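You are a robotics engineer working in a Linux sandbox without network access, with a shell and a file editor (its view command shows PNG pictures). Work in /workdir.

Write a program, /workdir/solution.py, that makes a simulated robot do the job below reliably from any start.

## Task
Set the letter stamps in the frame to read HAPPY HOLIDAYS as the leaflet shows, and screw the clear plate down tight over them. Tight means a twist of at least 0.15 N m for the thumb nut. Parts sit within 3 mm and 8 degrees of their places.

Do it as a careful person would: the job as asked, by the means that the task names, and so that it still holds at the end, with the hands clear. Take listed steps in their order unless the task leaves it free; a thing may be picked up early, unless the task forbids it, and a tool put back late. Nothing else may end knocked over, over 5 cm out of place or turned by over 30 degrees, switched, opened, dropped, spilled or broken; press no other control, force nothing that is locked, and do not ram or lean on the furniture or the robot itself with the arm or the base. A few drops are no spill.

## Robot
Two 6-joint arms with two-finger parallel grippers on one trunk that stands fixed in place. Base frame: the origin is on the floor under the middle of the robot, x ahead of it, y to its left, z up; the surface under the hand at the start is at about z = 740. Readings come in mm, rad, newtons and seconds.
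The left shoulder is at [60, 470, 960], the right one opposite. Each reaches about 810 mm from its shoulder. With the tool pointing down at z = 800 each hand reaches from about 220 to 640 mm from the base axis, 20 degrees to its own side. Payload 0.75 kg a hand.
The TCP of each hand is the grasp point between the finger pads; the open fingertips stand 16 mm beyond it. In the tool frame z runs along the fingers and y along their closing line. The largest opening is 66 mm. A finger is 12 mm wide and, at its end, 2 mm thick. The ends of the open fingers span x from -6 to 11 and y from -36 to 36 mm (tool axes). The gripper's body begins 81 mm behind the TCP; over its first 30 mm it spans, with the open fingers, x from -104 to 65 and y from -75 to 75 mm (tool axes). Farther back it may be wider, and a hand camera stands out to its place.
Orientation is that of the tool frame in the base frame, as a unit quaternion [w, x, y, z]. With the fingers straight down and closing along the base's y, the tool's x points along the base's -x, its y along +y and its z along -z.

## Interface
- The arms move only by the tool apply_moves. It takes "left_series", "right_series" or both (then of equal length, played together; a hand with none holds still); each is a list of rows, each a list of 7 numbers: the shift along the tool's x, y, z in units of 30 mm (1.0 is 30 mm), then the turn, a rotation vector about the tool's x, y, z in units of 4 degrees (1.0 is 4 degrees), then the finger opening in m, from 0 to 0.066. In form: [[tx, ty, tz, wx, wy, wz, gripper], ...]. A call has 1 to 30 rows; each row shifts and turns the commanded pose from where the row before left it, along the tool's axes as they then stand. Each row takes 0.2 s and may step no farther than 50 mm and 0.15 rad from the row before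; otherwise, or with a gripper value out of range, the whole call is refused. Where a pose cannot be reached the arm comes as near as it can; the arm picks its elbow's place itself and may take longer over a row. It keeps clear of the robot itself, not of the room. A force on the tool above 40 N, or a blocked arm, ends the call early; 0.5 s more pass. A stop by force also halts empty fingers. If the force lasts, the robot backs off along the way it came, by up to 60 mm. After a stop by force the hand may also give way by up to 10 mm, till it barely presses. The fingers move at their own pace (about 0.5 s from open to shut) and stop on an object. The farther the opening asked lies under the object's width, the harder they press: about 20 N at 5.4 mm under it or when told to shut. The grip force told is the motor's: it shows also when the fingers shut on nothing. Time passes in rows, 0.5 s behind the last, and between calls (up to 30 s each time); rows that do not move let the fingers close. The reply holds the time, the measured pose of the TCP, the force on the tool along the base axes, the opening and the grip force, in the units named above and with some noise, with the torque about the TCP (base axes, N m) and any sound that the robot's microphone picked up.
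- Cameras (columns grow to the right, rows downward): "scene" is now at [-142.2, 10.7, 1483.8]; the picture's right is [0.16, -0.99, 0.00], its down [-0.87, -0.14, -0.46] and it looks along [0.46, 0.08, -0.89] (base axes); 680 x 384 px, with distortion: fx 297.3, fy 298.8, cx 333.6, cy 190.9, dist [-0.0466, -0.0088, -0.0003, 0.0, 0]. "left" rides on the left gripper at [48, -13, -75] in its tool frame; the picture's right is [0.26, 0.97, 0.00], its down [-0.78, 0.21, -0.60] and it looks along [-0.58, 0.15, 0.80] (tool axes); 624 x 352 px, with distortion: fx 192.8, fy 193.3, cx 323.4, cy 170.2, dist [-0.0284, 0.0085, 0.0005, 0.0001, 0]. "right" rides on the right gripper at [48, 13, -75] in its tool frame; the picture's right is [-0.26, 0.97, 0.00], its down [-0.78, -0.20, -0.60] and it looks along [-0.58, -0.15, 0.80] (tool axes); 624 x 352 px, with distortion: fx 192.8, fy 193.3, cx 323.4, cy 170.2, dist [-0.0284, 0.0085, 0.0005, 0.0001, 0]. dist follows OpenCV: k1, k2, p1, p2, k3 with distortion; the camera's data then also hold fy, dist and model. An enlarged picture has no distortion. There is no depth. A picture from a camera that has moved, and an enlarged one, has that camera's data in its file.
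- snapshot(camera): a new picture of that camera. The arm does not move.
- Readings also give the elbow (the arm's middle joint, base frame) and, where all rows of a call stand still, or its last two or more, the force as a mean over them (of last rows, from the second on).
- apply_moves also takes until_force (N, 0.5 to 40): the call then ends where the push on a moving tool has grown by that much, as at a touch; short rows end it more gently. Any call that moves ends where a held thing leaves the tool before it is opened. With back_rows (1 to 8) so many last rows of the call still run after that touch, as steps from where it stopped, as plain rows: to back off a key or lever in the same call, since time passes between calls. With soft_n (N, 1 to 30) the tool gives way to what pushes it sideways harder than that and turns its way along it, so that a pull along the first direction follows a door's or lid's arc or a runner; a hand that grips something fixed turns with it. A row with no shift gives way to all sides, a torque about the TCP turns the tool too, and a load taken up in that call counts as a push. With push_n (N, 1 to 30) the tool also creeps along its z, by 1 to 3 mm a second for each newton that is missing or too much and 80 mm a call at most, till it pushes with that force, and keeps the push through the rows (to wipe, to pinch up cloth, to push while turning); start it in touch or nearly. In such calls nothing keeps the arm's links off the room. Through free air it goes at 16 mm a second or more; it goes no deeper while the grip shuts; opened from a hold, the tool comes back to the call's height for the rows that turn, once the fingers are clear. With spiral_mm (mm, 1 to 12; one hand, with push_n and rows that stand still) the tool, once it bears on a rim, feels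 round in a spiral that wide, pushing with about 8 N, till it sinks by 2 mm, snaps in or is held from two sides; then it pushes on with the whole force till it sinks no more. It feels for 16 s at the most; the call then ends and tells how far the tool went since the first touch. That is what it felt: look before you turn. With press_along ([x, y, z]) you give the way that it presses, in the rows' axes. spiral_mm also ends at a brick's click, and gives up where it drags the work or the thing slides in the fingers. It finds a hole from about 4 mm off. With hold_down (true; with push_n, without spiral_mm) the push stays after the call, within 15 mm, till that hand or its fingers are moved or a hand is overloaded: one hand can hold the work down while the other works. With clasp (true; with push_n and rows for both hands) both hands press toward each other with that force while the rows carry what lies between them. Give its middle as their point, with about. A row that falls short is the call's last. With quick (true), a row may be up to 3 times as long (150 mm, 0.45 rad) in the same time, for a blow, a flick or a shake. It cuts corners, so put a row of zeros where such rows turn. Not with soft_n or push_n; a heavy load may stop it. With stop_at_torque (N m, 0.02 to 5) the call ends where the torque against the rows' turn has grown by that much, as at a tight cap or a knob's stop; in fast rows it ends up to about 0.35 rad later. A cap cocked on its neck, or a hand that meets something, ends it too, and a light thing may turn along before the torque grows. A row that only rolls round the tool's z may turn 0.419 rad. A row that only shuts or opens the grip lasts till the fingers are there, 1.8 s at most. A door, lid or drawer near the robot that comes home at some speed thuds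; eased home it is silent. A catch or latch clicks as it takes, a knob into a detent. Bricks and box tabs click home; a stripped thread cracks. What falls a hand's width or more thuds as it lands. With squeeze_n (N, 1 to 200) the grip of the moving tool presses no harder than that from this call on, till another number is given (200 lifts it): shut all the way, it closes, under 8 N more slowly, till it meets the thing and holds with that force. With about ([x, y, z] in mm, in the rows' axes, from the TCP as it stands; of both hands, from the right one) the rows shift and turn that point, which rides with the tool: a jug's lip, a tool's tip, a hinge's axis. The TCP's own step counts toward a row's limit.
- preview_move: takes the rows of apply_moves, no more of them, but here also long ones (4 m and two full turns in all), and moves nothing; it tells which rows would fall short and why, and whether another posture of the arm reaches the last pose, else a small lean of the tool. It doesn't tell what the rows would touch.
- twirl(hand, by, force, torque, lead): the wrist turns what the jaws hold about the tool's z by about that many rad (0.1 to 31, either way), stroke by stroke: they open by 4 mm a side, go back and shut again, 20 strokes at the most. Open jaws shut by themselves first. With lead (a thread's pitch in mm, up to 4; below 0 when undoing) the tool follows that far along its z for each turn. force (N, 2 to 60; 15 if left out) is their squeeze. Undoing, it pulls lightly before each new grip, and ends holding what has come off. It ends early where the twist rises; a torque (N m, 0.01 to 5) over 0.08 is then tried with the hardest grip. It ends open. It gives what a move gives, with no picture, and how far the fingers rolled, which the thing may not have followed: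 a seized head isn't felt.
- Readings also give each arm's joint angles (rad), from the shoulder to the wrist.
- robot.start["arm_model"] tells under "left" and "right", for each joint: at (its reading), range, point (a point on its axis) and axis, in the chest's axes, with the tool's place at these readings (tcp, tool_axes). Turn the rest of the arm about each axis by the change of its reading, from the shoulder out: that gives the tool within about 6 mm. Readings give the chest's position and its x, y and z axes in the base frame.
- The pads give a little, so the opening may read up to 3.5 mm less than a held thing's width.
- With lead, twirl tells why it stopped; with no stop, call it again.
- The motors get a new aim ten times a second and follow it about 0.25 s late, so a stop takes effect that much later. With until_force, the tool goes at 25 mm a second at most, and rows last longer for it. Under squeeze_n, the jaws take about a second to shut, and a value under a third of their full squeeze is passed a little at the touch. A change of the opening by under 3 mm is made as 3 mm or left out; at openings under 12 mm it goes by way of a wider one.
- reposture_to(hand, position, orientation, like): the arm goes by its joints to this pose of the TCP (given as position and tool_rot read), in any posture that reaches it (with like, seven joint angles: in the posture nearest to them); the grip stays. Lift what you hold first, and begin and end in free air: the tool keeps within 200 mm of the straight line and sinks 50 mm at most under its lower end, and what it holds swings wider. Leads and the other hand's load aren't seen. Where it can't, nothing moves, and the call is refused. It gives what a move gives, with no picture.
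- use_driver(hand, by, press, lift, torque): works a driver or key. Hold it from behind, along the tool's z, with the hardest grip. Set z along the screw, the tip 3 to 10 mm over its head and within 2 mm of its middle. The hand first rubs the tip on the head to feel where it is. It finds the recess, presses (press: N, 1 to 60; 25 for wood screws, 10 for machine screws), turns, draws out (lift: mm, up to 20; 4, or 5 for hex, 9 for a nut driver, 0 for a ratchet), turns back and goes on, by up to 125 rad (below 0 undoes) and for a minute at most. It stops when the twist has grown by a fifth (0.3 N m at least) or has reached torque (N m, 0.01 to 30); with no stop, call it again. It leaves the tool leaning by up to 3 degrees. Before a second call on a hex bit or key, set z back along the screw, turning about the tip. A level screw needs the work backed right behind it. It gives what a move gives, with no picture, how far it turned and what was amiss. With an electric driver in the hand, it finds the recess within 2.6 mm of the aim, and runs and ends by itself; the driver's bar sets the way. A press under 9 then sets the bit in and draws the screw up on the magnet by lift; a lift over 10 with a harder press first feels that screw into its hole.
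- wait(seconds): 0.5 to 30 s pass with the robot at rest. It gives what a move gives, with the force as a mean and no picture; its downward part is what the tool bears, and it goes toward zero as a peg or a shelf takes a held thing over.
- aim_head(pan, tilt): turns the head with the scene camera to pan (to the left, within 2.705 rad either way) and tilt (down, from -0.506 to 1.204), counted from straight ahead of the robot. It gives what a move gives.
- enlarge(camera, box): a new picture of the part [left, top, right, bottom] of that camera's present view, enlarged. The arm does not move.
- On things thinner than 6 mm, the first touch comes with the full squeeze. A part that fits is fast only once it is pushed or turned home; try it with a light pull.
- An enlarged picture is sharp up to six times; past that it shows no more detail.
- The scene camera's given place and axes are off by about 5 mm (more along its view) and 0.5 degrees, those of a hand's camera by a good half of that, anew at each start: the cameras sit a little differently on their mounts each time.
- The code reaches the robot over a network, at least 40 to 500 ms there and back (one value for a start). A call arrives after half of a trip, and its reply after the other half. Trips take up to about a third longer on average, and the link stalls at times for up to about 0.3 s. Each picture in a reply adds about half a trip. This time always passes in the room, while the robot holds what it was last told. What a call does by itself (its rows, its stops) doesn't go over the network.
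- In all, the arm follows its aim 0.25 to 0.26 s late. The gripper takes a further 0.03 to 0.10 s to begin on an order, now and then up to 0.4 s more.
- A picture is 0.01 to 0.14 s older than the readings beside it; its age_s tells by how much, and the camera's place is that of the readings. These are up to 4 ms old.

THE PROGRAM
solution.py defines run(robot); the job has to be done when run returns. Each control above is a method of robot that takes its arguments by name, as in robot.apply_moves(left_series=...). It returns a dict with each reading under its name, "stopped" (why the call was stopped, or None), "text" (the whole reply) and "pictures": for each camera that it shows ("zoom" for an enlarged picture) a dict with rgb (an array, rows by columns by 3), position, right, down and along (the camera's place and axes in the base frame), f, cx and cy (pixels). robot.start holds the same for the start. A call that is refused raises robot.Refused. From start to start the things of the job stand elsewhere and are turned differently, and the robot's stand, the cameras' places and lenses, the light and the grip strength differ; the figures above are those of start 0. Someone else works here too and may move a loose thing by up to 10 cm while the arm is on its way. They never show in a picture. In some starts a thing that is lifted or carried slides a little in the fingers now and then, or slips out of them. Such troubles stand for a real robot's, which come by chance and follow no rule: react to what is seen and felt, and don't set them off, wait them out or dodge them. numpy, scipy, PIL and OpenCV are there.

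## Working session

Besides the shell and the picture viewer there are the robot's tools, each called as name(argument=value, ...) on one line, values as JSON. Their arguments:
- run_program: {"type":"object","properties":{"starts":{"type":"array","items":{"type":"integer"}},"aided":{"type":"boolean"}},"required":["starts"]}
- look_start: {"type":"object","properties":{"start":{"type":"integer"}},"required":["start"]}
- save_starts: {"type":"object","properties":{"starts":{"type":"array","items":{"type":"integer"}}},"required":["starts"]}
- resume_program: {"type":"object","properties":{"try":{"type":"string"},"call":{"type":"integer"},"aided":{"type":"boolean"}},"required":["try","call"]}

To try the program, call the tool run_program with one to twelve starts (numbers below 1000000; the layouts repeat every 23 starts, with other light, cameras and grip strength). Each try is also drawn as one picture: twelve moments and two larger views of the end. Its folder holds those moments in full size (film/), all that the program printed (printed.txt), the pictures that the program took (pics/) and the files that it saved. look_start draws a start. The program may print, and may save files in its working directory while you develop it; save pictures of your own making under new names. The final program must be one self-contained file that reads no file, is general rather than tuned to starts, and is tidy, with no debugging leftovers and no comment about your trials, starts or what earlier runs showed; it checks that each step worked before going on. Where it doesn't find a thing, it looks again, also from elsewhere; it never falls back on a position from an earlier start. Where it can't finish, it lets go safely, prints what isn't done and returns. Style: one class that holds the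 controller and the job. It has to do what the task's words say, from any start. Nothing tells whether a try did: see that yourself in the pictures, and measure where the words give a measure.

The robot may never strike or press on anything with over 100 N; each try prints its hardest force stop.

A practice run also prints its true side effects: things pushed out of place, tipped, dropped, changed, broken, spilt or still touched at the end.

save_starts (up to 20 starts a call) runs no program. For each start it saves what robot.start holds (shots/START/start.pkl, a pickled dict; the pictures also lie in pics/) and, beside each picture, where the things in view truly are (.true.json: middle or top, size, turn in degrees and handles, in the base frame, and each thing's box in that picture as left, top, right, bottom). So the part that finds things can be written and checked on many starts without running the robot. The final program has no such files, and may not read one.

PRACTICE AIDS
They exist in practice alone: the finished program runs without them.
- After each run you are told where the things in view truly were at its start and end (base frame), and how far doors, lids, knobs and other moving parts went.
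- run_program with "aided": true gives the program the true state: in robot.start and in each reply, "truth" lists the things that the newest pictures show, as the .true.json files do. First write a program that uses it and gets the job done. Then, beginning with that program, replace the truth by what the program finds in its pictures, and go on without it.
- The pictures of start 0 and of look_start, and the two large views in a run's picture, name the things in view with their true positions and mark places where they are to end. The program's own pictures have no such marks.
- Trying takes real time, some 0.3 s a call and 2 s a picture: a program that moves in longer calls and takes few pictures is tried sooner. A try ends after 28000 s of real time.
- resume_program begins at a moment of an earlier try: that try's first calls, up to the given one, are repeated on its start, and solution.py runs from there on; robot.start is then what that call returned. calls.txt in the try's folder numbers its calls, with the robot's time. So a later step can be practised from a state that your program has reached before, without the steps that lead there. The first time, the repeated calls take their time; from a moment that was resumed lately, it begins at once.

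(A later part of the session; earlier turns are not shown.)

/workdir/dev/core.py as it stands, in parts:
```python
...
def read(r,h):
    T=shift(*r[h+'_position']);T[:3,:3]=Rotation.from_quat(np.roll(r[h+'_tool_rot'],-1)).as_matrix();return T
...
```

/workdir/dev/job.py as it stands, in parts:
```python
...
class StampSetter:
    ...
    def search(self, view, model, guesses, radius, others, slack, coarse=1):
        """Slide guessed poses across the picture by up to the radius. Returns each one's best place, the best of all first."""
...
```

```bash
cd /workdir; cat dev/wrap.py; cat dev/clumsy.py; cat dev/res.py
```

```text
"""development wrapper: logging subclass"""
import sys,os,faulthandler,traceback; sys.path.insert(0,'/workdir/dev')
from dv import *
def f1(x): return np.round(np.asarray(x,float),1).tolist()
def PT(T): return 'None' if T is None else f"{f1(T[:3,3])} y{heading(T)/DEG:.1f} t{np.arccos(np.clip(T[2,2],-1,1))/DEG:.1f}"
class Dev(StampSetter):
    def __init__(s,robot,limit=3000):
        faulthandler.dump_traceback_later(limit,exit=True)
        s.out=open('log.txt','w');s.n=0;s.calls=0;os.makedirs('ov',exist_ok=True);s.tag='';s.truth=[];s.trace=[];s.drives=[]
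        st=dict(robot.start)
        if 'left' not in st.get('pictures',{}) or st.get('time_s',0)>0:
            n=int(os.getcwd().split('start')[-1].split('_')[0]);o=load(f'/workdir/shots/{n}/start.pkl');st={**o,**st,'pictures':o['pictures'],'arm_model':o['arm_model']}
        class Count:
            start=st;Refused=robot.Refused
            def __getattr__(c,k):
                def f(**kw):
                    s.calls+=1;r=getattr(robot,k)(**kw)
                    if r.get('truth'): s.truth=r['truth']
                    if k in('apply_moves','twirl','wait','reposture_to'): s.trace.append((s.calls,k,kw,{a:b for a,b in r.items() if a not in('pictures','text','truth')}))
                    if r.get('stopped'): s.log('STOPPED',k,r['stopped'][:90])
                    if 'sound' in r['text'] or 'heard' in r['text']: s.log('SOUND',[l for l in r['text'].split('\n') if 'sound' in l or 'heard' in l])
                    return r
                return f
        super().__init__(Count())
    def log(s,*a): print(f"[{s.calls} {s.reply['time_s']:.0f}s]",*a,file=s.out,flush=True)
    def match(s,view,model,guesses,radius,others,slack,coarse=1):
        r=super().match(view,model,guesses,radius,others,slack,coarse);s.lastmatch=(view,model,r,others,guesses)
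        if view.fingers:
            s.n+=1;g=guesses[len(guesses)//2]
            s.log(f"  m{s.n}",getattr(model,'name','fingers'),f"{r.score:.2f}",*([PT(r.pose),'d',f1(r.pose[:3,3]-g[:3,3]),f"{apart(r.pose,g)[1]/DEG:.1f}"]+(['v',f1(r.votes)] if r.votes.any() else [])+s.true(model,r.pose) if r.score else []))
            cv2.imwrite(f'ov/{s.n}.jpg',draw(s,view,[(model,r.pose if r.score else g)],others))
            pickle.dump((view.rgb,view.pose,view.f,view.centre,getattr(model,'name','fingers'),guesses,radius,slack,[(getattr(o.model,'name',None),o.pose) for o in others],s.reply.get('left_finger_gap'),s.reply.get('right_finger_gap')),open(f'ov/{s.n}.pkl','wb'))
        return r
    def survey(s):
        old=[t.pose for t in s.things];super().survey()
        s.log('SURVEY','; '.join(f"{t.model.name} {PT(t.pose)}" for t,o in zip(s.things,old) if t.pose is None or o is None or norm(o-t.pose)>3))
        s.n+=1;cv2.imwrite(f'ov/{s.n}.jpg',draw(s,s.ov,[(t.model,t.pose) for t in s.things if t.pose is not None],gamma=1));s.log(f'  overview m{s.n}')
    def overview(s): s.ov=super().overview();return s.ov
    def settle(s,arm,pose,*a,**k):
        c=s.calls;e0=pose[:3,3]-s.tool(arm)[:3,3];r=super().settle(arm,pose,*a,**k)
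        s.log('  settle',s.calls-c,f1(e0),'->',f1(pose[:3,3]-s.tool(arm)[:3,3]),f"{apart(pose,s.tool(arm))[1]/DEG:.2f}");return r
    def dump(s,name='state.pkl'):
        pickle.dump(dict(arms=[{k:([id(t) for t in s.things].index(id(v)) if k=='held' and v else v) for k,v in vars(a).items()} for a in s.arms],things=[{k:v for k,v in vars(t).items() if k!='model'} for t in s.things],rest={k:v for k,v in vars(s).items() if isinstance(v,np.ndarray)},calls=s.calls),open(name,'wb'))
    def restore(s,name):
        d=load(name)
        for a,v in zip(s.arms,d['arms']):
            if v['drag'].shape!=(4,6): v.pop('drag')
            vars(a).update(v);a.held=s.things[a.held] if a.held else None
        for t,v in zip(s.things,d['things']): vars(t).update(v)
        vars(s).update(d['rest'])
    def true(s,model,T):
        if not s.truth or not hasattr(model,'name'): return []
        key=COL[model.name[-1]] if model.glyph is not None else model.name.split()[-1]
        c=[t for t in s.truth if key in t['name'] and 'centre' in t]
        if not c: return []
        t=min(c,key=lambda t:norm(np.array(t['centre'])-T[:3,3]));return ['TRUE',f1(t['centre']),t.get('yaw')]
    def send(s,arm,commands):
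        c0,q0,t0=arm.command,arm.joints,s.reply['time_s'];super().send(arm,commands)
        s.drives.append(dict(call=s.calls,arm=arm.name,c0=c0,q0=q0,t0=t0,c=np.array(commands),q=arm.joints,t=s.reply['time_s'],held=arm.held and arm.held.model.name,free=s.free))
    free=False
    def drive(s,arm,path,free=True):
        s.free=free;super().drive(arm,path,free);s.free=False
    def plan(s,thing,goals):
        t=time.time();p=super().plan(thing,goals);T=p and (p.pose@inv(p.arm.grip) if p.arm.held else p.pose)
        s.log(' plan',thing.model.name,*([p.arm.name,'lean %.0f'%(np.arccos(min(1,-T[2,2]))/DEG*np.sign(-T[2,0])),getattr(p,'final','depth %.1f w%.0f'%(16.5-(inv(T)@thing.pose)[2,3],getattr(p,'width',0))),PT(p.pose) if p.arm.held else '',np.round(s.solve(p.arm,T),2).tolist()] if p else ['NONE']),'%.1fs'%(time.time()-t));return p
    def glide(s,arm,pose,step=8.,free=True):
        super().glide(arm,pose,step,free)
        if step<=2.5: s.log("  sink",step,"miss",f1(s.tool(arm)[:3,3]-pose[:3,3]),'F',s.reply[arm.name+'_wrist_force'])
    def confirm_seat(s,arm,part):
        super().confirm_seat(arm,part);T=inv(s.frame.pose)@part.pose;s.log(' SEAT',part.model.name,part.seat is not None,PT(T))
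    def check_ends(s,view,nut,others):
        b=nut.pose;super().check_ends(view,nut,others)
        if apart(b,nut.pose)[1]>1: s.log('  FLIPPED',PT(nut.pose))
    def seek(s,t): s.log(' SEEK',t.model.name,PT(t.last));super().seek(t);s.log(' SOUGHT',PT(t.pose))
    def roll(s,arm,angle,step,**k):
        r=super().roll(arm,angle,step,**k)
        if arm.gap==0: s.log('  roll %.2f q %.3f T %.2f'%(angle,arm.joints[5],s.twist(arm)),s.gap(arm),f1(s.tool(arm)[:3,3]),r)
        return r
    def take_nut(s,arm,nut,*a):
        r=super().take_nut(arm,nut,*a);s.log(" NUT left %.1f"%(nut.pose[2,3]-NUT_HOME),PT(nut.pose),s.true(nut.model,nut.pose),s.true(s.frame.model,s.frame.pose));return r
    def tighten(s,arm,nut):
        r=super().tighten(arm,nut);s.log(' TIGHT %.2f'%r);return r
    def set_gap(s,arm,gap):
        r=super().set_gap(arm,gap);s.log('  gap',gap and round(gap),r,s.reply[arm.name+'_gripper_force']);return r
    def inspect_grip(s,view,arm):
        g=arm.grip;r=super().inspect_grip(view,arm);v=to_vector(arm.grip@inv(g));s.log('  grip',r,f1(arm.grip[:3,3]),'moved',f1(arm.grip[:3,3]-g[:3,3]),f1(v[3:]/DEG));return r
    def check(s,c,trouble):
        if not c: s.log('!!! TROUBLE',trouble)
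        super().check(c,trouble)
    def attempt(s,step,*a):
        s.log('=====',step.__name__,*[(x[0].model.name if isinstance(x,list) else x) for x in a]);s.dump(f'state{s.calls}.pkl')
        try: return super().attempt(step,*a)
        finally: pickle.dump((s.trace,s.drives),open('trace.pkl','wb'))
    def draw_frame(s,post,path):
        s.log(' DRAW',post,len(path),PT(path[0]),'->',PT(path[-1]));super().draw_frame(post,path);s.log(' DRAWN',PT(s.frame.pose))
    def calibrate_arms(s):
        super().calibrate_arms()
        for a in s.arms: s.log(a.name,'off',a.offsets/DEG,'mount',to_vector(inv(a.told_mount)@a.mount)*[1,1,1,57,57,57])
        s.log('head',to_vector(inv(s.head)@s.head_error@s.head)*[1,1,1,57,57,57],[PT(t.pose) for t in s.fixtures])
from wrap import *
class Clumsy(Dev):
    """practice only: lets parts fall at random, to exercise the recovery"""
    odds={'thumb nut':.5,'clear plate':.5};other=.2;most=2
    def __init__(s,*a):
        super().__init__(*a);s.rng=np.random.default_rng(int(os.getcwd().split('start')[-1].split('_')[0]));s.fuse=None;s.drops={};s.was=None
    def send(s,arm,commands):
        t=arm.held
        if t is not s.was and (t or not any(a.held for a in s.arms)):
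            s.was=t;s.fuse=None
            if t and s.drops.get(id(t),0)<s.most and s.rng.random()<s.odds.get(t.model.name,s.other): s.fuse=int(s.rng.integers(3,45))
        if t and s.fuse is not None and len(commands)>1:
            if s.fuse<len(commands):
                k,s.fuse=s.fuse,None;super().send(arm,list(commands[:k+1]))
                s.drops[id(t)]=s.drops.get(id(t),0)+1;s.log('!!! DROPPING',t.model.name,PT(t.pose))
                arm.gap=s.gap(arm)+6;super().send(arm,[arm.command]);arm.gap=0.;super().send(arm,[arm.command]);s.check(False,'dropped but still held')
            s.fuse-=len(commands)
        super().send(arm,commands)
from wrap import *
def resume(robot,run,state,lost=lambda S:[],steps=None,cls=Dev):
    S=cls(robot,9000);S.restore(f'/workdir/runs/{run}/{state}')
    for a in S.arms: a.held=None;a.parked=False;a.gap=float(S.gap(a));a.joints=S.inverse(a,S.reading(a));S.anchor(a)
    for t in lost(S): S.lose(t)
    S.prepare=lambda:None;S.prepare.__name__='prepare'
    if steps: steps(S);S.withdraw()
    else: S.do_job()
    S.dump()
```

```bash
cd /workdir; sed -n '515,800p' runs/040_start202/log.txt | grep -v "settle\|gap " | cut -c1-170 | head -150
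```

```text
[491 897s]   m232 stamp Y 0.79 [338.2, 260.4, 763.3] y-0.4 t0.4 d [-1.8, 0.8, 0.3] 0.6 v [0.0, -16.7, -20.2, -16.8]
[491 897s]  plan stamp Y left lean 0 depth 3.5 w18  [-0.65, -0.98, 1.91, 0.06, 0.67, -0.62] 0.0s
[496 905s]   m233 stamp Y 0.78 [338.6, 258.5, 796.7] y-0.7 t0.7 d [0.4, -0.7, -0.6] 0.9 v [0.0, -16.3, -20.8, -16.7]
[496 905s]   grip True [3.0, 0.0, 13.7] moved [-0.4, -0.7, 0.6] [-0.7, 0.6, 0.0]
[496 905s]  plan stamp Y left lean 1 True [330.6, -16.3, 763.1] y-86.5 t0.0 [-1.07, -0.42, 0.79, 0.03, 1.23, 0.48] 0.0s
[497 909s] !!! DROPPING stamp Y [347.4, 18.9, 830.6] y-73.9 t0.5
[500 912s] !!! TROUBLE it slipped out of the fingers
[510 921s] SURVEY stamp Y [512.0, -220.3, 756.1] y-6.3 t90.0
[510 921s]   overview m234
[510 921s]  plan stamp Y NONE 2.8s
[510 921s]  plan clear plate right lean -0 depth 3.5 w16  [0.35, -0.42, 0.73, 0.02, 1.26, -1.18] 0.1s
[510 921s]  plan thumb nut right lean -0 depth 3.5 w25  [0.6, -0.49, 0.95, 0.03, 1.11, -0.86] 0.3s
[510 921s]  plan clear plate right lean -0 depth 3.5 w16  [0.35, -0.42, 0.73, 0.02, 1.26, -1.18] 0.1s
[514 957s]   m235 clear plate 0.92 [589.5, -281.7, 776.6] y84.6 t0.2 d [-1.2, 0.4, -0.6] 0.2
[514 957s]  plan clear plate right lean -0 depth 3.5 w16  [0.35, -0.42, 0.74, 0.03, 1.26, -1.18] 0.1s
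[521 967s]   m236 clear plate 0.79 [588.3, -282.4, 808.5] y84.6 t0.3 d [-0.3, -0.7, -0.1] 0.4
[521 967s]   grip True [3.8, -0.1, 12.2] moved [0.7, 0.2, 0.1] [0.3, -0.3, -0.1]
[521 967s]  plan clear plate right lean -0 True [340.0, -430.0, 758.0] y0.0 t0.0 [0.14, -1.09, 2.15, 0.04, 0.52, 0.08] 0.1s
[522 971s] !!! DROPPING clear plate [379.0, -417.6, 802.5] y9.7 t0.4
[525 974s] !!! TROUBLE it slipped out of the fingers
[536 984s] SURVEY clear plate [385.5, -418.7, 758.0] y7.5 t0.0
[536 984s]   overview m237
[536 984s]  plan stamp Y NONE 3.0s
[536 984s]  plan thumb nut right lean -0 depth 3.5 w25  [0.6, -0.49, 0.95, 0.03, 1.11, -0.86] 0.4s
[536 984s]  plan thumb nut right lean -0 depth 3.5 w25  [0.6, -0.49, 0.95, 0.03, 1.11, -0.86] 0.4s
[540 1008s]   m238 thumb nut 0.74 [504.0, -166.2, 757.0] y7.7 t0.3 d [-1.0, 0.0, 0.9] 2.1
[540 1008s]  plan thumb nut right lean -0 depth 3.5 w25  [0.6, -0.49, 0.95, 0.02, 1.12, -0.89] 0.3s
[546 1016s]   m239 thumb nut 0.75 [504.3, -166.0, 789.0] y8.2 t0.5 d [0.3, -0.0, -0.9] 1.2
[546 1016s]   grip True [-0.2, 0.1, 14.2] moved [-0.0, -0.3, 0.9] [-0.0, -1.0, -0.6]
[546 1016s]  plan thumb nut right lean -1 True [330.0, -260.0, 749.0] y0.0 t0.0 [0.67, -0.96, 1.93, 0.01, 0.62, -0.66] 0.4s
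[549 1022s]   m240 thumb nut 0.73 [329.2, -261.1, 780.6] y0.3 t0.4 d [0.0, -0.0, 0.0] 0.2
[549 1022s]   grip True [-0.2, 0.1, 14.2] moved [0.0, -0.0, -0.0] [-0.0, 0.0, -0.2]
[552 1026s]   sink 2.5 miss [0.3, -0.5, 1.4] F [-2.3, -2.2, 3.2]
[554 1030s]  plan stamp Y NONE 2.7s
[554 1030s]  plan stamp Y NONE 2.9s
[557 1040s]   m241 stamp Y 0.10 [507.7, -227.9, 754.3] y-1.0 t90.0 d [-4.3, -7.6, -1.8] 5.3
[557 1040s]   m242 stamp Y 0.27 [510.1, -227.0, 760.7] y171.4 t91.4 d [-1.9, -6.7, 4.7] 137.7
[557 1040s]   m243 stamp Y 0.42 [505.2, -207.1, 768.8] y175.2 t88.9 d [-6.8, 13.2, 12.7] 131.0
[557 1040s]  plan stamp Y right lean -42 depth 3.5 w25  [0.77, -0.24, 0.6, -0.58, 1.63, -0.55] 0.6s
[560 1050s]   m244 stamp Y 0.36 [505.0, -205.2, 765.4] y171.9 t94.5 d [-0.2, 1.9, -3.4] 5.6
[560 1050s]   m245 stamp Y 0.40 [505.5, -205.4, 764.1] y9.4 t94.5 d [0.3, 1.7, -4.7] 79.8
[560 1050s]   m246 stamp Y 0.47 [502.1, -219.2, 763.3] y-92.6 t85.4 d [-3.1, -12.1, -5.5] 165.6
[560 1050s] !!! TROUBLE it is not where it was
[571 1067s] SURVEY stamp Y [512.1, -220.4, 756.1] y85.9 t90.0
[571 1067s]   overview m247
[571 1067s]  plan stamp Y NONE 2.9s
[571 1067s]  plan stamp Y NONE 2.4s
[575 1109s]   m248 stamp Y 0.31 [511.9, -228.3, 755.9] y81.3 t88.7 d [-0.2, -7.9, -0.2] 5.5
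[575 1109s]   m249 stamp Y 0.20 [513.0, -227.8, 756.3] y178.3 t87.3 d [0.8, -7.5, 0.3] 135.7
[575 1109s]   m250 stamp Y 0.37 [511.1, -226.9, 759.6] y-179.8 t93.9 d [-1.0, -6.5, 3.6] 110.9
[575 1109s] !!! TROUBLE it is not where it was
[585 1122s] SURVEY stamp Y None
[585 1122s]   overview m251
[585 1122s]  SEEK stamp Y [512.1, -220.4, 756.1] y85.9 t90.0
[590 1141s]   m252 stamp Y 0.18 [514.2, -223.3, 768.4] y-20.9 t1.1 d [4.4, 12.3, 1.3] 20.9 v [-2.6, -2.3, -1.0, 0.0]
[590 1141s]   m253 stamp Y 0.26 [513.6, -220.6, 764.4] y175.1 t27.2 d [3.7, 15.0, -2.7] 171.0 v [0.0, -3.2, -3.2, -3.6]
[590 1141s]   m254 stamp Y 0.32 [508.7, -219.1, 768.1] y-110.1 t75.9 d [-1.2, 16.5, 1.0] 132.6
[591 1141s]   m255 stamp Y 0.13 [565.5, -212.7, 766.3] y-5.9 t0.9 d [1.6, -12.8, -0.8] 6.0 v [-4.0, 0.0, -0.7, -0.1]
[591 1141s]   m256 stamp Y 0.15 [564.1, -212.4, 770.5] y85.4 t20.6 d [0.2, -12.6, 3.4] 84.4 v [0.0, -1.3, -1.0, -4.5]
[591 1141s]   m257 stamp Y 0.33 [562.6, -198.4, 761.4] y175.9 t88.1 d [-1.3, 1.5, -5.7] 154.7
[595 1158s]   m258 stamp Y 0.10 [502.3, -219.2, 762.7] y-5.0 t1.4 d [11.9, 13.7, -4.4] 5.2 v [-0.3, 0.0, -0.6, -0.1]
[595 1158s]   m259 stamp Y 0.29 [502.4, -217.6, 774.0] y-5.7 t20.8 d [12.0, 15.3, 6.9] 7.2 v [-4.6, 0.0, -3.7, -3.0]
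[595 1158s]   m260 stamp Y 0.31 [503.8, -219.5, 772.3] y-95.3 t1.9 d [13.4, 13.4, 5.2] 128.0 v [-4.5, -4.0, -4.4, 0.0]
[596 1158s]   m261 stamp Y 0.28 [503.5, -219.6, 773.6] y-5.3 t1.4 d [11.4, -9.0, 6.6] 5.5 v [-4.3, -4.7, 0.0, -4.6]
[596 1158s]   m262 stamp Y 0.27 [502.7, -219.6, 776.2] y-95.3 t2.2 d [10.6, -9.0, 9.1] 97.3 v [-4.8, -4.6, -4.8, 0.0]
[596 1158s]   m263 stamp Y 0.52 [504.0, -207.3, 770.1] y174.9 t88.8 d [12.0, 3.2, 3.0] 154.1
[596 1158s]  SOUGHT [504.0, -207.3, 770.1] y174.9 t88.8
[596 1158s]  plan stamp Y right lean -20 depth 0.5 w18  [0.45, -0.34, 0.64, 0.22, 1.57, 2.03] 2.9s
[596 1158s]  plan stamp Y right lean -20 depth 0.5 w18  [0.45, -0.34, 0.64, 0.22, 1.57, 2.03] 3.0s
[599 1180s]   m264 stamp Y 0.18 [504.6, -201.1, 761.9] y-165.9 t87.2 d [0.6, 6.2, -8.2] 18.9
[599 1180s]   m265 stamp Y 0.16 [516.8, -207.3, 768.7] y174.8 t64.8 d [12.7, -0.0, -1.5] 24.6 v [-0.6, -0.1, -1.0, 0.0]
[599 1180s]   m266 stamp Y 0.29 [505.5, -205.2, 768.6] y-70.6 t79.6 d [1.5, 2.1, -1.5] 62.4
[599 1180s] !!! TROUBLE it is not where it was
[610 1198s] SURVEY stamp Y None
[610 1198s]   overview m267
[610 1198s]  SEEK stamp Y [504.0, -207.3, 770.1] y174.9 t88.8
[615 1217s]   m268 stamp Y 0.27 [513.2, -224.5, 764.5] y-6.5 t2.0 d [4.8, 11.9, -2.6] 6.8 v [-3.5, -0.8, -1.6, 0.0]
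[615 1217s]   m269 stamp Y 0.19 [513.3, -221.2, 764.3] y78.6 t20.6 d [4.9, 15.1, -2.8] 77.3 v [-3.8, 0.0, -3.9, -3.6]
[615 1217s]   m270 stamp Y 0.40 [515.4, -221.6, 778.1] y174.6 t86.1 d [7.0, 14.7, 11.0] 159.6
[616 1217s]   m271 stamp Y 0.07 [578.3, -183.7, 767.1] y-5.4 t0.0 d [9.4, 0.5, 0.0] 5.4 v [-3.5, -4.1, -4.1, 0.0]
[616 1217s]   m272 stamp Y 0.05 [564.6, -182.3, 771.9] y171.5 t19.8 d [-4.3, 1.9, 4.8] 169.8 v [-0.8, -0.1, 0.0, -0.2]
[616 1217s]   m273 stamp Y 0.36 [563.4, -197.8, 766.9] y-5.2 t90.6 d [-5.5, -13.6, -0.2] 164.2
[620 1235s]   m274 stamp Y 0.15 [500.8, -216.9, 767.0] y8.1 t0.8 d [10.7, 13.9, -0.0] 8.2 v [-4.6, 0.0, -5.2, -4.9]
[620 1235s]   m275 stamp Y 0.26 [501.1, -216.9, 779.0] y174.3 t20.2 d [11.0, 13.9, 11.9] 172.3 v [-4.6, -3.8, -5.2, 0.0]
[620 1235s]   m276 stamp Y 0.41 [487.1, -216.5, 770.7] y-79.0 t100.6 d [-3.0, 14.3, 3.7] 111.9
[621 1235s]   m277 stamp Y 0.09 [490.1, -208.0, 774.2] y-5.7 t2.4 d [-6.8, -13.0, 7.1] 6.2 v [-3.4, -0.5, -4.2, 0.0]
[621 1235s]   m278 stamp Y 0.12 [502.5, -210.0, 778.2] y-98.8 t16.3 d [5.5, -15.0, 11.1] 97.7 v [-2.2, 0.0, -2.7, -1.8]
[621 1235s]   m279 stamp Y 0.47 [503.2, -206.5, 771.7] y2.7 t93.0 d [6.2, -11.5, 4.6] 157.9
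[625 1247s]   m280 stamp Y 0.13 [501.5, -218.8, 774.2] y-5.6 t0.9 d [6.7, 11.3, 7.1] 5.6 v [-0.8, 0.0, -0.8, -0.1]
[625 1247s]   m281 stamp Y 0.24 [504.7, -217.8, 767.9] y175.4 t19.1 d [9.9, 12.4, 0.8] 172.7 v [-4.4, -3.1, -4.6, 0.0]
[625 1247s]   m282 stamp Y 0.29 [503.2, -216.9, 774.2] y-5.7 t24.4 d [8.4, 13.2, 7.1] 124.6 v [-4.5, 0.0, -3.9, -3.0]
[626 1247s]   m283 stamp Y 0.13 [501.5, -218.8, 774.1] y-5.6 t0.7 d [6.9, -10.7, 7.0] 5.7 v [-0.8, 0.0, -0.8, -0.2]
[626 1247s]   m284 stamp Y 0.27 [504.4, -217.5, 766.8] y-5.7 t17.3 d [9.8, -9.4, -0.3] 7.7 v [-4.8, 0.0, -4.6, -3.0]
[626 1247s]   m285 stamp Y 0.31 [503.2, -216.2, 779.8] y-5.3 t179.0 d [8.5, -8.1, 12.8] 89.6
[630 1265s]   m286 stamp Y 0.16 [604.4, -177.6, 767.7] y-5.3 t1.3 d [2.1, -1.5, 0.6] 5.4 v [-14.9, 0.0, -11.7, -11.3]
[630 1265s]   m287 stamp Y 0.37 [619.2, -176.2, 767.8] y177.8 t18.5 d [16.9, -0.0, 0.8] 178.3
[630 1265s]   m288 stamp Y 0.51 [604.0, -190.8, 760.4] y125.0 t73.0 d [1.8, -14.6, -6.6] 124.4
[630 1265s]  SOUGHT [604.0, -190.8, 760.4] y125.0 t73.0
[630 1265s]  plan stamp Y right lean -35 depth 0.5 w18  [0.31, -0.47, 1.03, 0.76, 0.74, 1.3] 0.0s
[630 1265s]  plan stamp Y right lean -35 depth 0.5 w18  [0.31, -0.47, 1.03, 0.76, 0.74, 1.3] 0.0s
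[633 1275s]   m289 stamp Y 0.04 [593.9, -196.8, 761.0] y118.5 t72.8 d [-10.1, -6.0, 0.5] 7.5 v [-0.2, -0.2, -0.1, 0.0]
[633 1275s]   m290 stamp Y 0.01 [583.1, -203.9, 761.9] y56.8 t85.7 d [-20.9, -13.1, 1.5] 36.0
[633 1275s]   m291 stamp Y 0.31 [619.2, -191.0, 765.5] y-109.0 t109.8 d [15.1, -0.2, 5.0] 159.6
[633 1275s] !!! TROUBLE it is not where it was
[644 1291s] SURVEY clear plate [377.1, -419.8, 758.0] y7.5 t0.0; stamp Y None
[644 1291s]   overview m292
[644 1291s]  SEEK stamp Y [604.0, -190.8, 760.4] y125.0 t73.0
[649 1311s]   m293 stamp Y 0.05 [631.7, -264.5, 767.8] y-5.6 t1.3 d [3.4, -7.0, 0.7] 5.8 v [-2.7, -0.2, -1.4, 0.0]
[649 1311s]   m294 stamp Y 0.00
[649 1311s]   m295 stamp Y 0.00
[650 1311s]   m296 stamp Y 0.20 [635.7, -224.5, 764.3] y-5.6 t2.0 d [1.6, -6.4, -2.8] 5.9 v [0.0, -6.7, -4.9, -7.2]
[650 1311s]   m297 stamp Y 0.23 [635.7, -224.9, 762.8] y84.5 t4.1 d [1.6, -6.7, -4.2] 86.4 v [-7.0, -4.6, -7.5, 0.0]
[650 1311s]   m298 stamp Y 0.39 [618.5, -230.9, 772.6] y175.3 t89.0 d [-15.6, -12.7, 5.5] 155.8
[654 1327s]   m299 stamp Y 0.13 [503.8, -221.5, 767.7] y12.4 t1.1 d [10.7, 11.2, 0.7] 12.4 v [-4.1, 0.0, -1.1, -0.9]
[654 1327s]   m300 stamp Y 0.26 [502.0, -217.8, 781.1] y-6.6 t18.5 d [9.0, 14.9, 14.0] 8.0 v [-4.3, 0.0, -3.5, -2.6]
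[654 1327s]   m301 stamp Y 0.28 [502.5, -217.5, 777.8] y-5.7 t21.1 d [9.4, 15.2, 10.7] 121.1 v [-4.0, 0.0, -3.4, -2.7]
[655 1327s]   m302 stamp Y 0.13 [505.7, -219.7, 766.0] y-4.1 t0.9 d [12.4, -5.1, -1.1] 4.2 v [-4.7, -4.4, 0.0, -4.4]
[655 1327s]   m303 stamp Y 0.31 [503.8, -217.1, 770.7] y-100.7 t28.4 d [10.5, -2.6, 3.6] 97.4 v [-2.5, -3.5, 0.0, -3.0]
[655 1327s]   m304 stamp Y 0.57 [504.7, -207.3, 774.4] y170.3 t88.4 d [11.4, 7.2, 7.4] 161.9
[655 1327s]  SOUGHT [504.7, -207.3, 774.4] y170.3 t88.4
[655 1327s]  plan stamp Y right lean -20 depth 3.5 w18  [0.45, -0.36, 0.67, 0.22, 1.55, 2.02] 3.0s
[655 1327s]  plan stamp Y right lean -20 depth 3.5 w18  [0.45, -0.36, 0.67, 0.22, 1.55, 2.02] 3.0s
[658 1350s]   m305 stamp Y 0.15 [519.3, -205.0, 766.3] y153.2 t87.0 d [14.7, 2.3, -8.1] 12.7 v [-1.9, 0.0, -1.6, -1.6]
[658 1350s]   m306 stamp Y 0.38 [513.3, -208.6, 756.9] y-63.6 t105.1 d [8.6, -1.3, -17.5] 43.2
[658 1350s]   m307 stamp Y 0.41 [505.3, -206.6, 770.4] y-99.6 t80.4 d [0.7, 0.8, -4.0] 162.5
[658 1350s] !!! TROUBLE it is not where it was
[669 1367s] SURVEY stamp Y None
[669 1367s]   overview m308
[669 1367s]  SEEK stamp Y [504.7, -207.3, 774.4] y170.3 t88.4
[674 1380s]   m309 stamp Y 0.18 [513.0, -224.4, 766.5] y-9.0 t2.8 d [5.5, 11.3, -0.6] 9.4 v [-3.6, -1.3, -1.5, 0.0]
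[674 1380s]   m310 stamp Y 0.23 [512.3, -220.6, 760.2] y-4.4 t22.6 d [4.7, 15.1, -6.8] 20.6 v [-3.4, -3.7, 0.0, -3.6]
[674 1380s]   m311 stamp Y 0.40 [504.1, -220.2, 767.0] y139.3 t78.0 d [-3.5, 15.5, -0.1] 133.0
[675 1380s]   m312 stamp Y 0.07 [573.1, -183.2, 767.2] y-5.3 t0.1 d [4.8, 0.4, 0.1] 5.3 v [-3.6, -3.6, -4.6, 0.0]
[675 1380s]   m313 stamp Y 0.05 [566.0, -182.3, 771.8] y84.4 t20.0 d [-2.3, 1.3, 4.7] 83.2 v [-0.2, -0.9, 0.0, -0.2]
[675 1380s]   m314 stamp Y 0.36 [563.5, -197.8, 765.8] y174.0 t90.3 d [-4.8, -14.2, -1.3] 154.3
[679 1398s]   m315 stamp Y 0.16 [499.3, -216.2, 769.1] y12.5 t0.9 d [9.9, 12.8, 2.0] 12.5 v [-4.6, -0.4, 0.0, -4.8]
[679 1398s]   m316 stamp Y 0.30 [500.9, -216.8, 778.1] y-5.4 t21.5 d [11.4, 12.2, 11.0] 8.5 v [-5.0, 0.0, -4.6, -3.4]
[679 1398s]   m317 stamp Y 0.38 [488.9, -217.0, 759.9] y-80.4 t100.2 d [-0.5, 12.0, -7.2] 111.9
[680 1398s]   m318 stamp Y 0.08 [500.1, -209.1, 769.9] y-22.3 t1.7 d [5.8, -11.3, 2.8] 22.3 v [-0.7, 0.0, -0.8, -2.8]
[680 1398s]   m319 stamp Y 0.12 [501.4, -209.7, 783.1] y86.4 t16.7 d [7.2, -11.8, 16.0] 88.4 v [-2.0, 0.0, -1.8, -1.9]
[680 1398s]   m320 stamp Y 0.47 [503.4, -206.5, 771.3] y-177.5 t92.9 d [9.1, -8.6, 4.2] 163.4
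[684 1411s]   m321 stamp Y 0.12 [501.9, -219.0, 772.7] y-5.8 t0.3 d [6.8, 11.2, 5.6] 5.8 v [-0.7, -0.0, -0.6, 0.0]
[684 1411s]   m322 stamp Y 0.30 [503.7, -216.9, 771.1] y-5.5 t26.1 d [8.7, 13.3, 4.0] 10.0 v [-4.1, 0.0, -3.6, -2.9]
[684 1411s]   m323 stamp Y 0.30 [501.4, -222.6, 786.6] y174.6 t164.3 d [6.3, 7.7, 19.5] 146.3
[685 1411s]   m324 stamp Y 0.24 [502.0, -215.5, 773.8] y-5.3 t0.7 d [8.0, -9.2, 6.7] 5.3 v [-5.6, 0.0, -5.1, -3.4]
[685 1411s]   m325 stamp Y 0.29 [505.6, -218.6, 770.7] y-94.2 t13.8 d [11.5, -12.3, 3.6] 96.8 v [-4.9, -4.3, -4.6, 0.0]
[685 1411s]   m326 stamp Y 0.31 [504.5, -215.5, 773.4] y174.9 t177.8 d [10.5, -9.1, 6.3] 147.9
[689 1429s]   m327 stamp Y 0.23 [609.7, -178.4, 767.4] y-5.4 t1.4 d [7.7, -1.9, 0.4] 5.5
[689 1429s]   m328 stamp Y 0.16 [602.8, -174.3, 766.5] y-3.0 t18.5 d [0.7, 2.3, -0.5] 4.5 v [-0.5, 0.0, -1.3, -10.9]
[689 1429s]   m329 stamp Y 0.46 [604.8, -191.7, 758.3] y3.9 t73.5 d [2.8, -15.2, -8.8] 58.6
```

```bash
cd /workdir; python3 -c "
import cv2
im=cv2.imread('runs/040_start202/ov/234.jpg');print(im.shape)
cv2.imwrite('view/a.png',im)"; cat dev/dv.py; tail -30 runs/040_start202/printed.txt | cut -c1-200
```

```text
(930, 1870, 3)
import sys,pickle,json,glob,time; sys.path.insert(0,'/workdir/dev')
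from job import *
np.set_printoptions(precision=2,suppress=True,linewidth=200)
def VO(p,pose=None): return bare().view_of(p,StampSetter.camera_pose(p) if pose is None else pose)
def load(f): return pickle.load(open(f,'rb'))
def bare(): return StampSetter.__new__(StampSetter)
def draw(S,view,items,others=(),sc=1,crop=None,gamma=.75):
    im=cv2.resize((255*(view.rgb[...,::-1]/255.)**gamma).astype(np.uint8),None,fx=sc,fy=sc,interpolation=cv2.INTER_CUBIC);A=[]
    for m,T in items:
        _,px,_=S.outline(view,m,T,others);A.append(px)
        for u in px: cv2.circle(im,tuple(np.round(((u+.5)*sc-.5)*16).astype(int)),14,(0,0,255),-1,cv2.LINE_AA,4)
    if crop:
        c=S.project(view,items[0][1][:3,3])[0]*sc
        im=cv2.getRectSubPix(im,(crop,crop) if np.isscalar(crop) else crop,(float(np.round(c[0])),float(np.round(c[1]))))
    return im
def grid(ims,cols,out='/workdir/view/a.png'):
    h=max(i.shape[0] for i in ims);w=max(i.shape[1] for i in ims);M=np.zeros(((len(ims)+cols-1)//cols*h,cols*w,3),np.uint8)
    for k,i in enumerate(ims): M[k//cols*h:k//cols*h+i.shape[0],k%cols*w:k%cols*w+i.shape[1]]=i
    cv2.imwrite(out,M)
def truth(s): return json.load(open(glob.glob(f'/workdir/shots/{s}/pics/*scene.true.json')[0]))['things']
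def mosaic(s,f=1250):
    pics=[load(f'/workdir/runs/005_start{s}/t{i}.pkl')['pic'] for i in range(6)]
    lo=np.min([(-p['cx']*f/p['f'],-p['cy']*f/p['f']) for p in pics],0);hi=np.max([((680-p['cx'])*f/p['f'],(384-p['cy'])*f/p['f']) for p in pics],0)
    size=tuple((hi-lo).astype(int));out=np.zeros((size[1],size[0],3),np.uint8)
    for p in pics:
        k=f/p['f'];M=np.array([[k,0,-p['cx']*k-lo[0]],[0,k,-p['cy']*k-lo[1]]])
        cv2.warpAffine(np.ascontiguousarray(p['rgb']),M,size,out,cv2.INTER_LINEAR,cv2.BORDER_TRANSPARENT)
    return VO(dict(pics[0],rgb=out,f=f,cx=-lo[0],cy=-lo[1]))
def topdown(pics,k=1.3):
    pose=shift(*pics[0]['position'])@turn('z',-np.pi/2)@turn('x',np.pi);f=k*(pose[2,3]-TABLE)
    c=np.array([(700-pose[1,3])*k,(880-pose[0,3])*k]);size=(int(1400*k),int(700*k));K=np.array([[f,0,c[0]],[0,f,c[1]],[0,0,1]])
    out=np.zeros((size[1],size[0],3),np.uint8)+np.median(pics[1]['rgb'].reshape(-1,3),0).astype(np.uint8)
    for p in pics:
        v=VO(p);Kp=np.array([[v.f,0,v.centre[0]],[0,v.f,v.centre[1]],[0,0,1]])
        cv2.warpPerspective(np.ascontiguousarray(p['rgb']),K@pose[:3,:3].T@v.pose[:3,:3]@inv(Kp),size,out,cv2.INTER_LINEAR,cv2.BORDER_TRANSPARENT)
    return VO(dict(rgb=out,f=f,cx=c[0],cy=c[1]),pose)
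COL=dict(H='green',A='red',P='pink',Y='brown',O='orange',L='purple',I='yellow',D='blue',S='teal')
def furnish(S):
    mk=lambda m:Bag(model=m,pose=None,votes=np.zeros(4),score=0)
    S.frame,S.rack,S.tray,S.leaflet,S.plate=[mk(f()) for f in(S.frame_model,S.rack_model,S.tray_model,S.leaflet_model,S.plate_model)]
    S.stamps=[mk(S.stamp_model(l)) for l,_,_ in POCKETS];S.nuts=[mk(S.nut_model()) for _ in STUDS]
    S.things=[S.frame,S.rack,S.tray,S.leaflet,S.plate]+S.stamps+S.nuts
def fixed_view(S,s):
    v=topdown([load(f'/workdir/runs/005_start{s}/t{i}.pkl')['pic'] for i in range(6)])
    F=[t for t in truth(s) if 'frame' in t['name']][0];T0=shift(*F['centre'][:2],756.5)@turn('z',F['yaw']*DEG);m=S.frame_model()
    T=S.match(v,m,np.array([T0]),30,[],np.array([10,10,10,.004,.004,.2])).pose
    for _ in range(2): T,sc=S.fit(v,m,T,[],np.array([10,10,10,.002,.002,.2]))
    v.pose=shift(*(T0-T)[:3,3])@v.pose
    return v,(T0-T)[:3,3],to_vector(T@inv(T0))[3:]/DEG,sc
def rv(f):
    d=load(f);rgb,pose,fo,c=d[:4]
    return bare().view_of(dict(rgb=rgb,f=fo,cx=c[0],cy=c[1]),pose),*d[4:]
def pic(f):
    p=json.load(open(f+'.json'));p['rgb']=cv2.imread(f+'.png')[...,::-1].copy();return p
def scat(x,y,c=None,title='',w=400,h=300):
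    im=np.full((h,w,3),255,np.uint8);x=np.array(x,float);y=np.array(y,float);c=np.zeros(len(x)) if c is None else np.array(c,float)
    x0,x1,y0,y1=x.min(),x.max()+1e-9,y.min(),y.max()+1e-9;U=lambda a:int(40+(a-x0)/(x1-x0)*(w-50));V=lambda a:int(h-20-(a-y0)/(y1-y0)*(h-40))
    for lo,hi,ax in((x0,x1,0),(y0,y1,1)):
        st=10**np.floor(np.log10((hi-lo)/2.5));st*=1 if (hi-lo)/st<8 else 2 if (hi-lo)/st<14 else 5
        for t in np.arange(np.ceil(lo/st)*st,hi,st):
            cv2.line(im,*(((U(t),0),(U(t),h-20)) if ax==0 else ((40,V(t)),(w,V(t)))),(215,215,215));cv2.putText(im,'%g'%round(t,4),(U(t)-8,h-5) if ax==0 else (2,V(t)+4),0,.38,(0,0,0))
    col=cv2.applyColorMap(np.uint8(255*(c-c.min())/(np.ptp(c)+1e-9))[None],cv2.COLORMAP_JET)[0]
    for a,b,k in zip(x,y,col): cv2.circle(im,(U(a),V(b)),2,k.tolist(),-1)
    cv2.putText(im,title,(45,12),0,.45,(0,0,0));return im
Stopped, as no grasp leads to its place. Not done: stamp Y, stamp S, clear plate, thumb nut, thumb nut.
```

View /workdir/view/a.png

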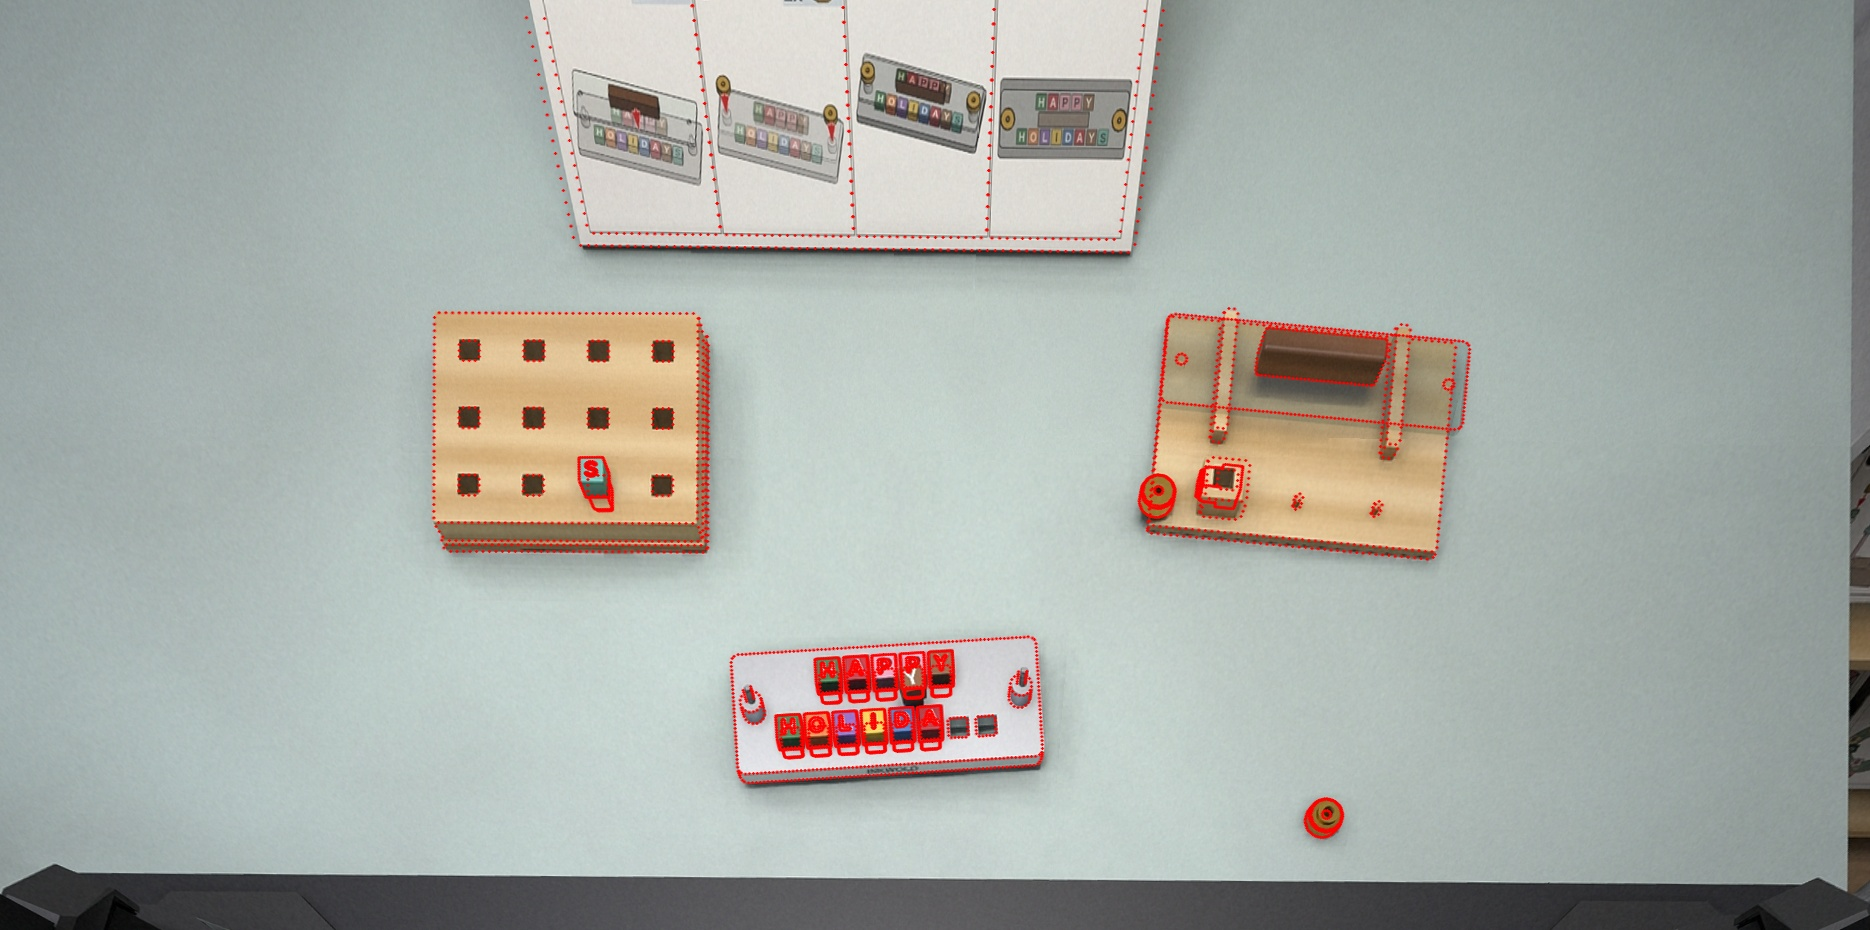

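```bash
cd /workdir; cp -r dev/src dev/src_ctx10; cat > /tmp/sc.py <<'E'
import re,glob,numpy as np
S={}
for f in sorted(glob.glob('/workdir/runs/03[1-6]_*/log.txt')+glob.glob('/workdir/runs/040_*/log.txt')):
    L=open(f).read().split('\n');last=[]
    for i,l in enumerate(L):
        if ' plan ' in l and 'depth' in l and i and re.search(r' m\d+ (stamp|thumb|clear)',L[i-1]):
            c=L[i-1].split(']')[0];g=[x for x in L[max(0,i-3):i] if x.startswith(c) and re.search(r' m\d+ (stamp|thumb|clear)',x)]
            ok=any('grip True' in x for x in L[i:i+9]) and not any('TROUBLE' in x for x in L[i:i+7])
            ms=[re.search(r' m\d+ (stamp .|thumb nut|clear plate) ([\d.]+)(?: \[.*?\] y[-\d.]+ t([\d.]+))?',x) for x in g]
            m=max(ms,key=lambda m:float(m[2]))
            if ok: S.setdefault((m[1][:5],float(m[3])>30),[]).append((float(m[2]),f[14:26],l.split(']')[0]))
for k,v in S.items():
    v.sort();print(k,len(v),np.percentile([x[0] for x in v],[1,5,25,50]),v[:5])
E
python3 /tmp/sc.py
```

```text
('stamp', False) 1123 [0.66 0.69 0.74 0.79] [(0.59, '040_start203', '[367 654s'), (0.63, '035_start89/', '[341 714s'), (0.63, '036_start102', '[333 605s'), (0.64, '036_start99/', '[102 230s'), (0.65, '032_start15/', '[316 589s')]
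('stamp', True) 64 [0.4693 0.53   0.5875 0.655 ] [(0.4, '035_start82/', '[569 1070s'), (0.51, '034_start71/', '[243 437s'), (0.51, '040_start200', '[581 1136s'), (0.53, '035_start81/', '[261 472s'), (0.53, '035_start89/', '[257 540s')]
('clear', False) 71 [0.797 0.82  0.86  0.9  ] [(0.79, '033_start66/', '[485 815s'), (0.8, '033_start67/', '[431 837s'), (0.8, '040_start204', '[650 1199s'), (0.82, '031_start47/', '[553 1119s'), (0.82, '031_start53/', '[463 784s')]
('thumb', False) 172 [0.5013 0.6755 0.76   0.79  ] [(0.47, '032_start12/', '[619 1170s'), (0.48, '031_start46/', '[694 1288s'), (0.51, '036_start82/', '[1029 2198s'), (0.55, '036_start88/', '[936 2430s'), (0.57, '036_start82/', '[859 1811s')]
('thumb', True) 7 [0.5742 0.591  0.64   0.68  ] [(0.57, '036_start82/', '[992 2107s'), (0.64, '032_start12/', '[782 1504s'), (0.64, '036_start82/', '[1065 2292s'), (0.68, '031_start46/', '[712 1338s'), (0.68, '036_start82/', '[1046 2249s')]
```

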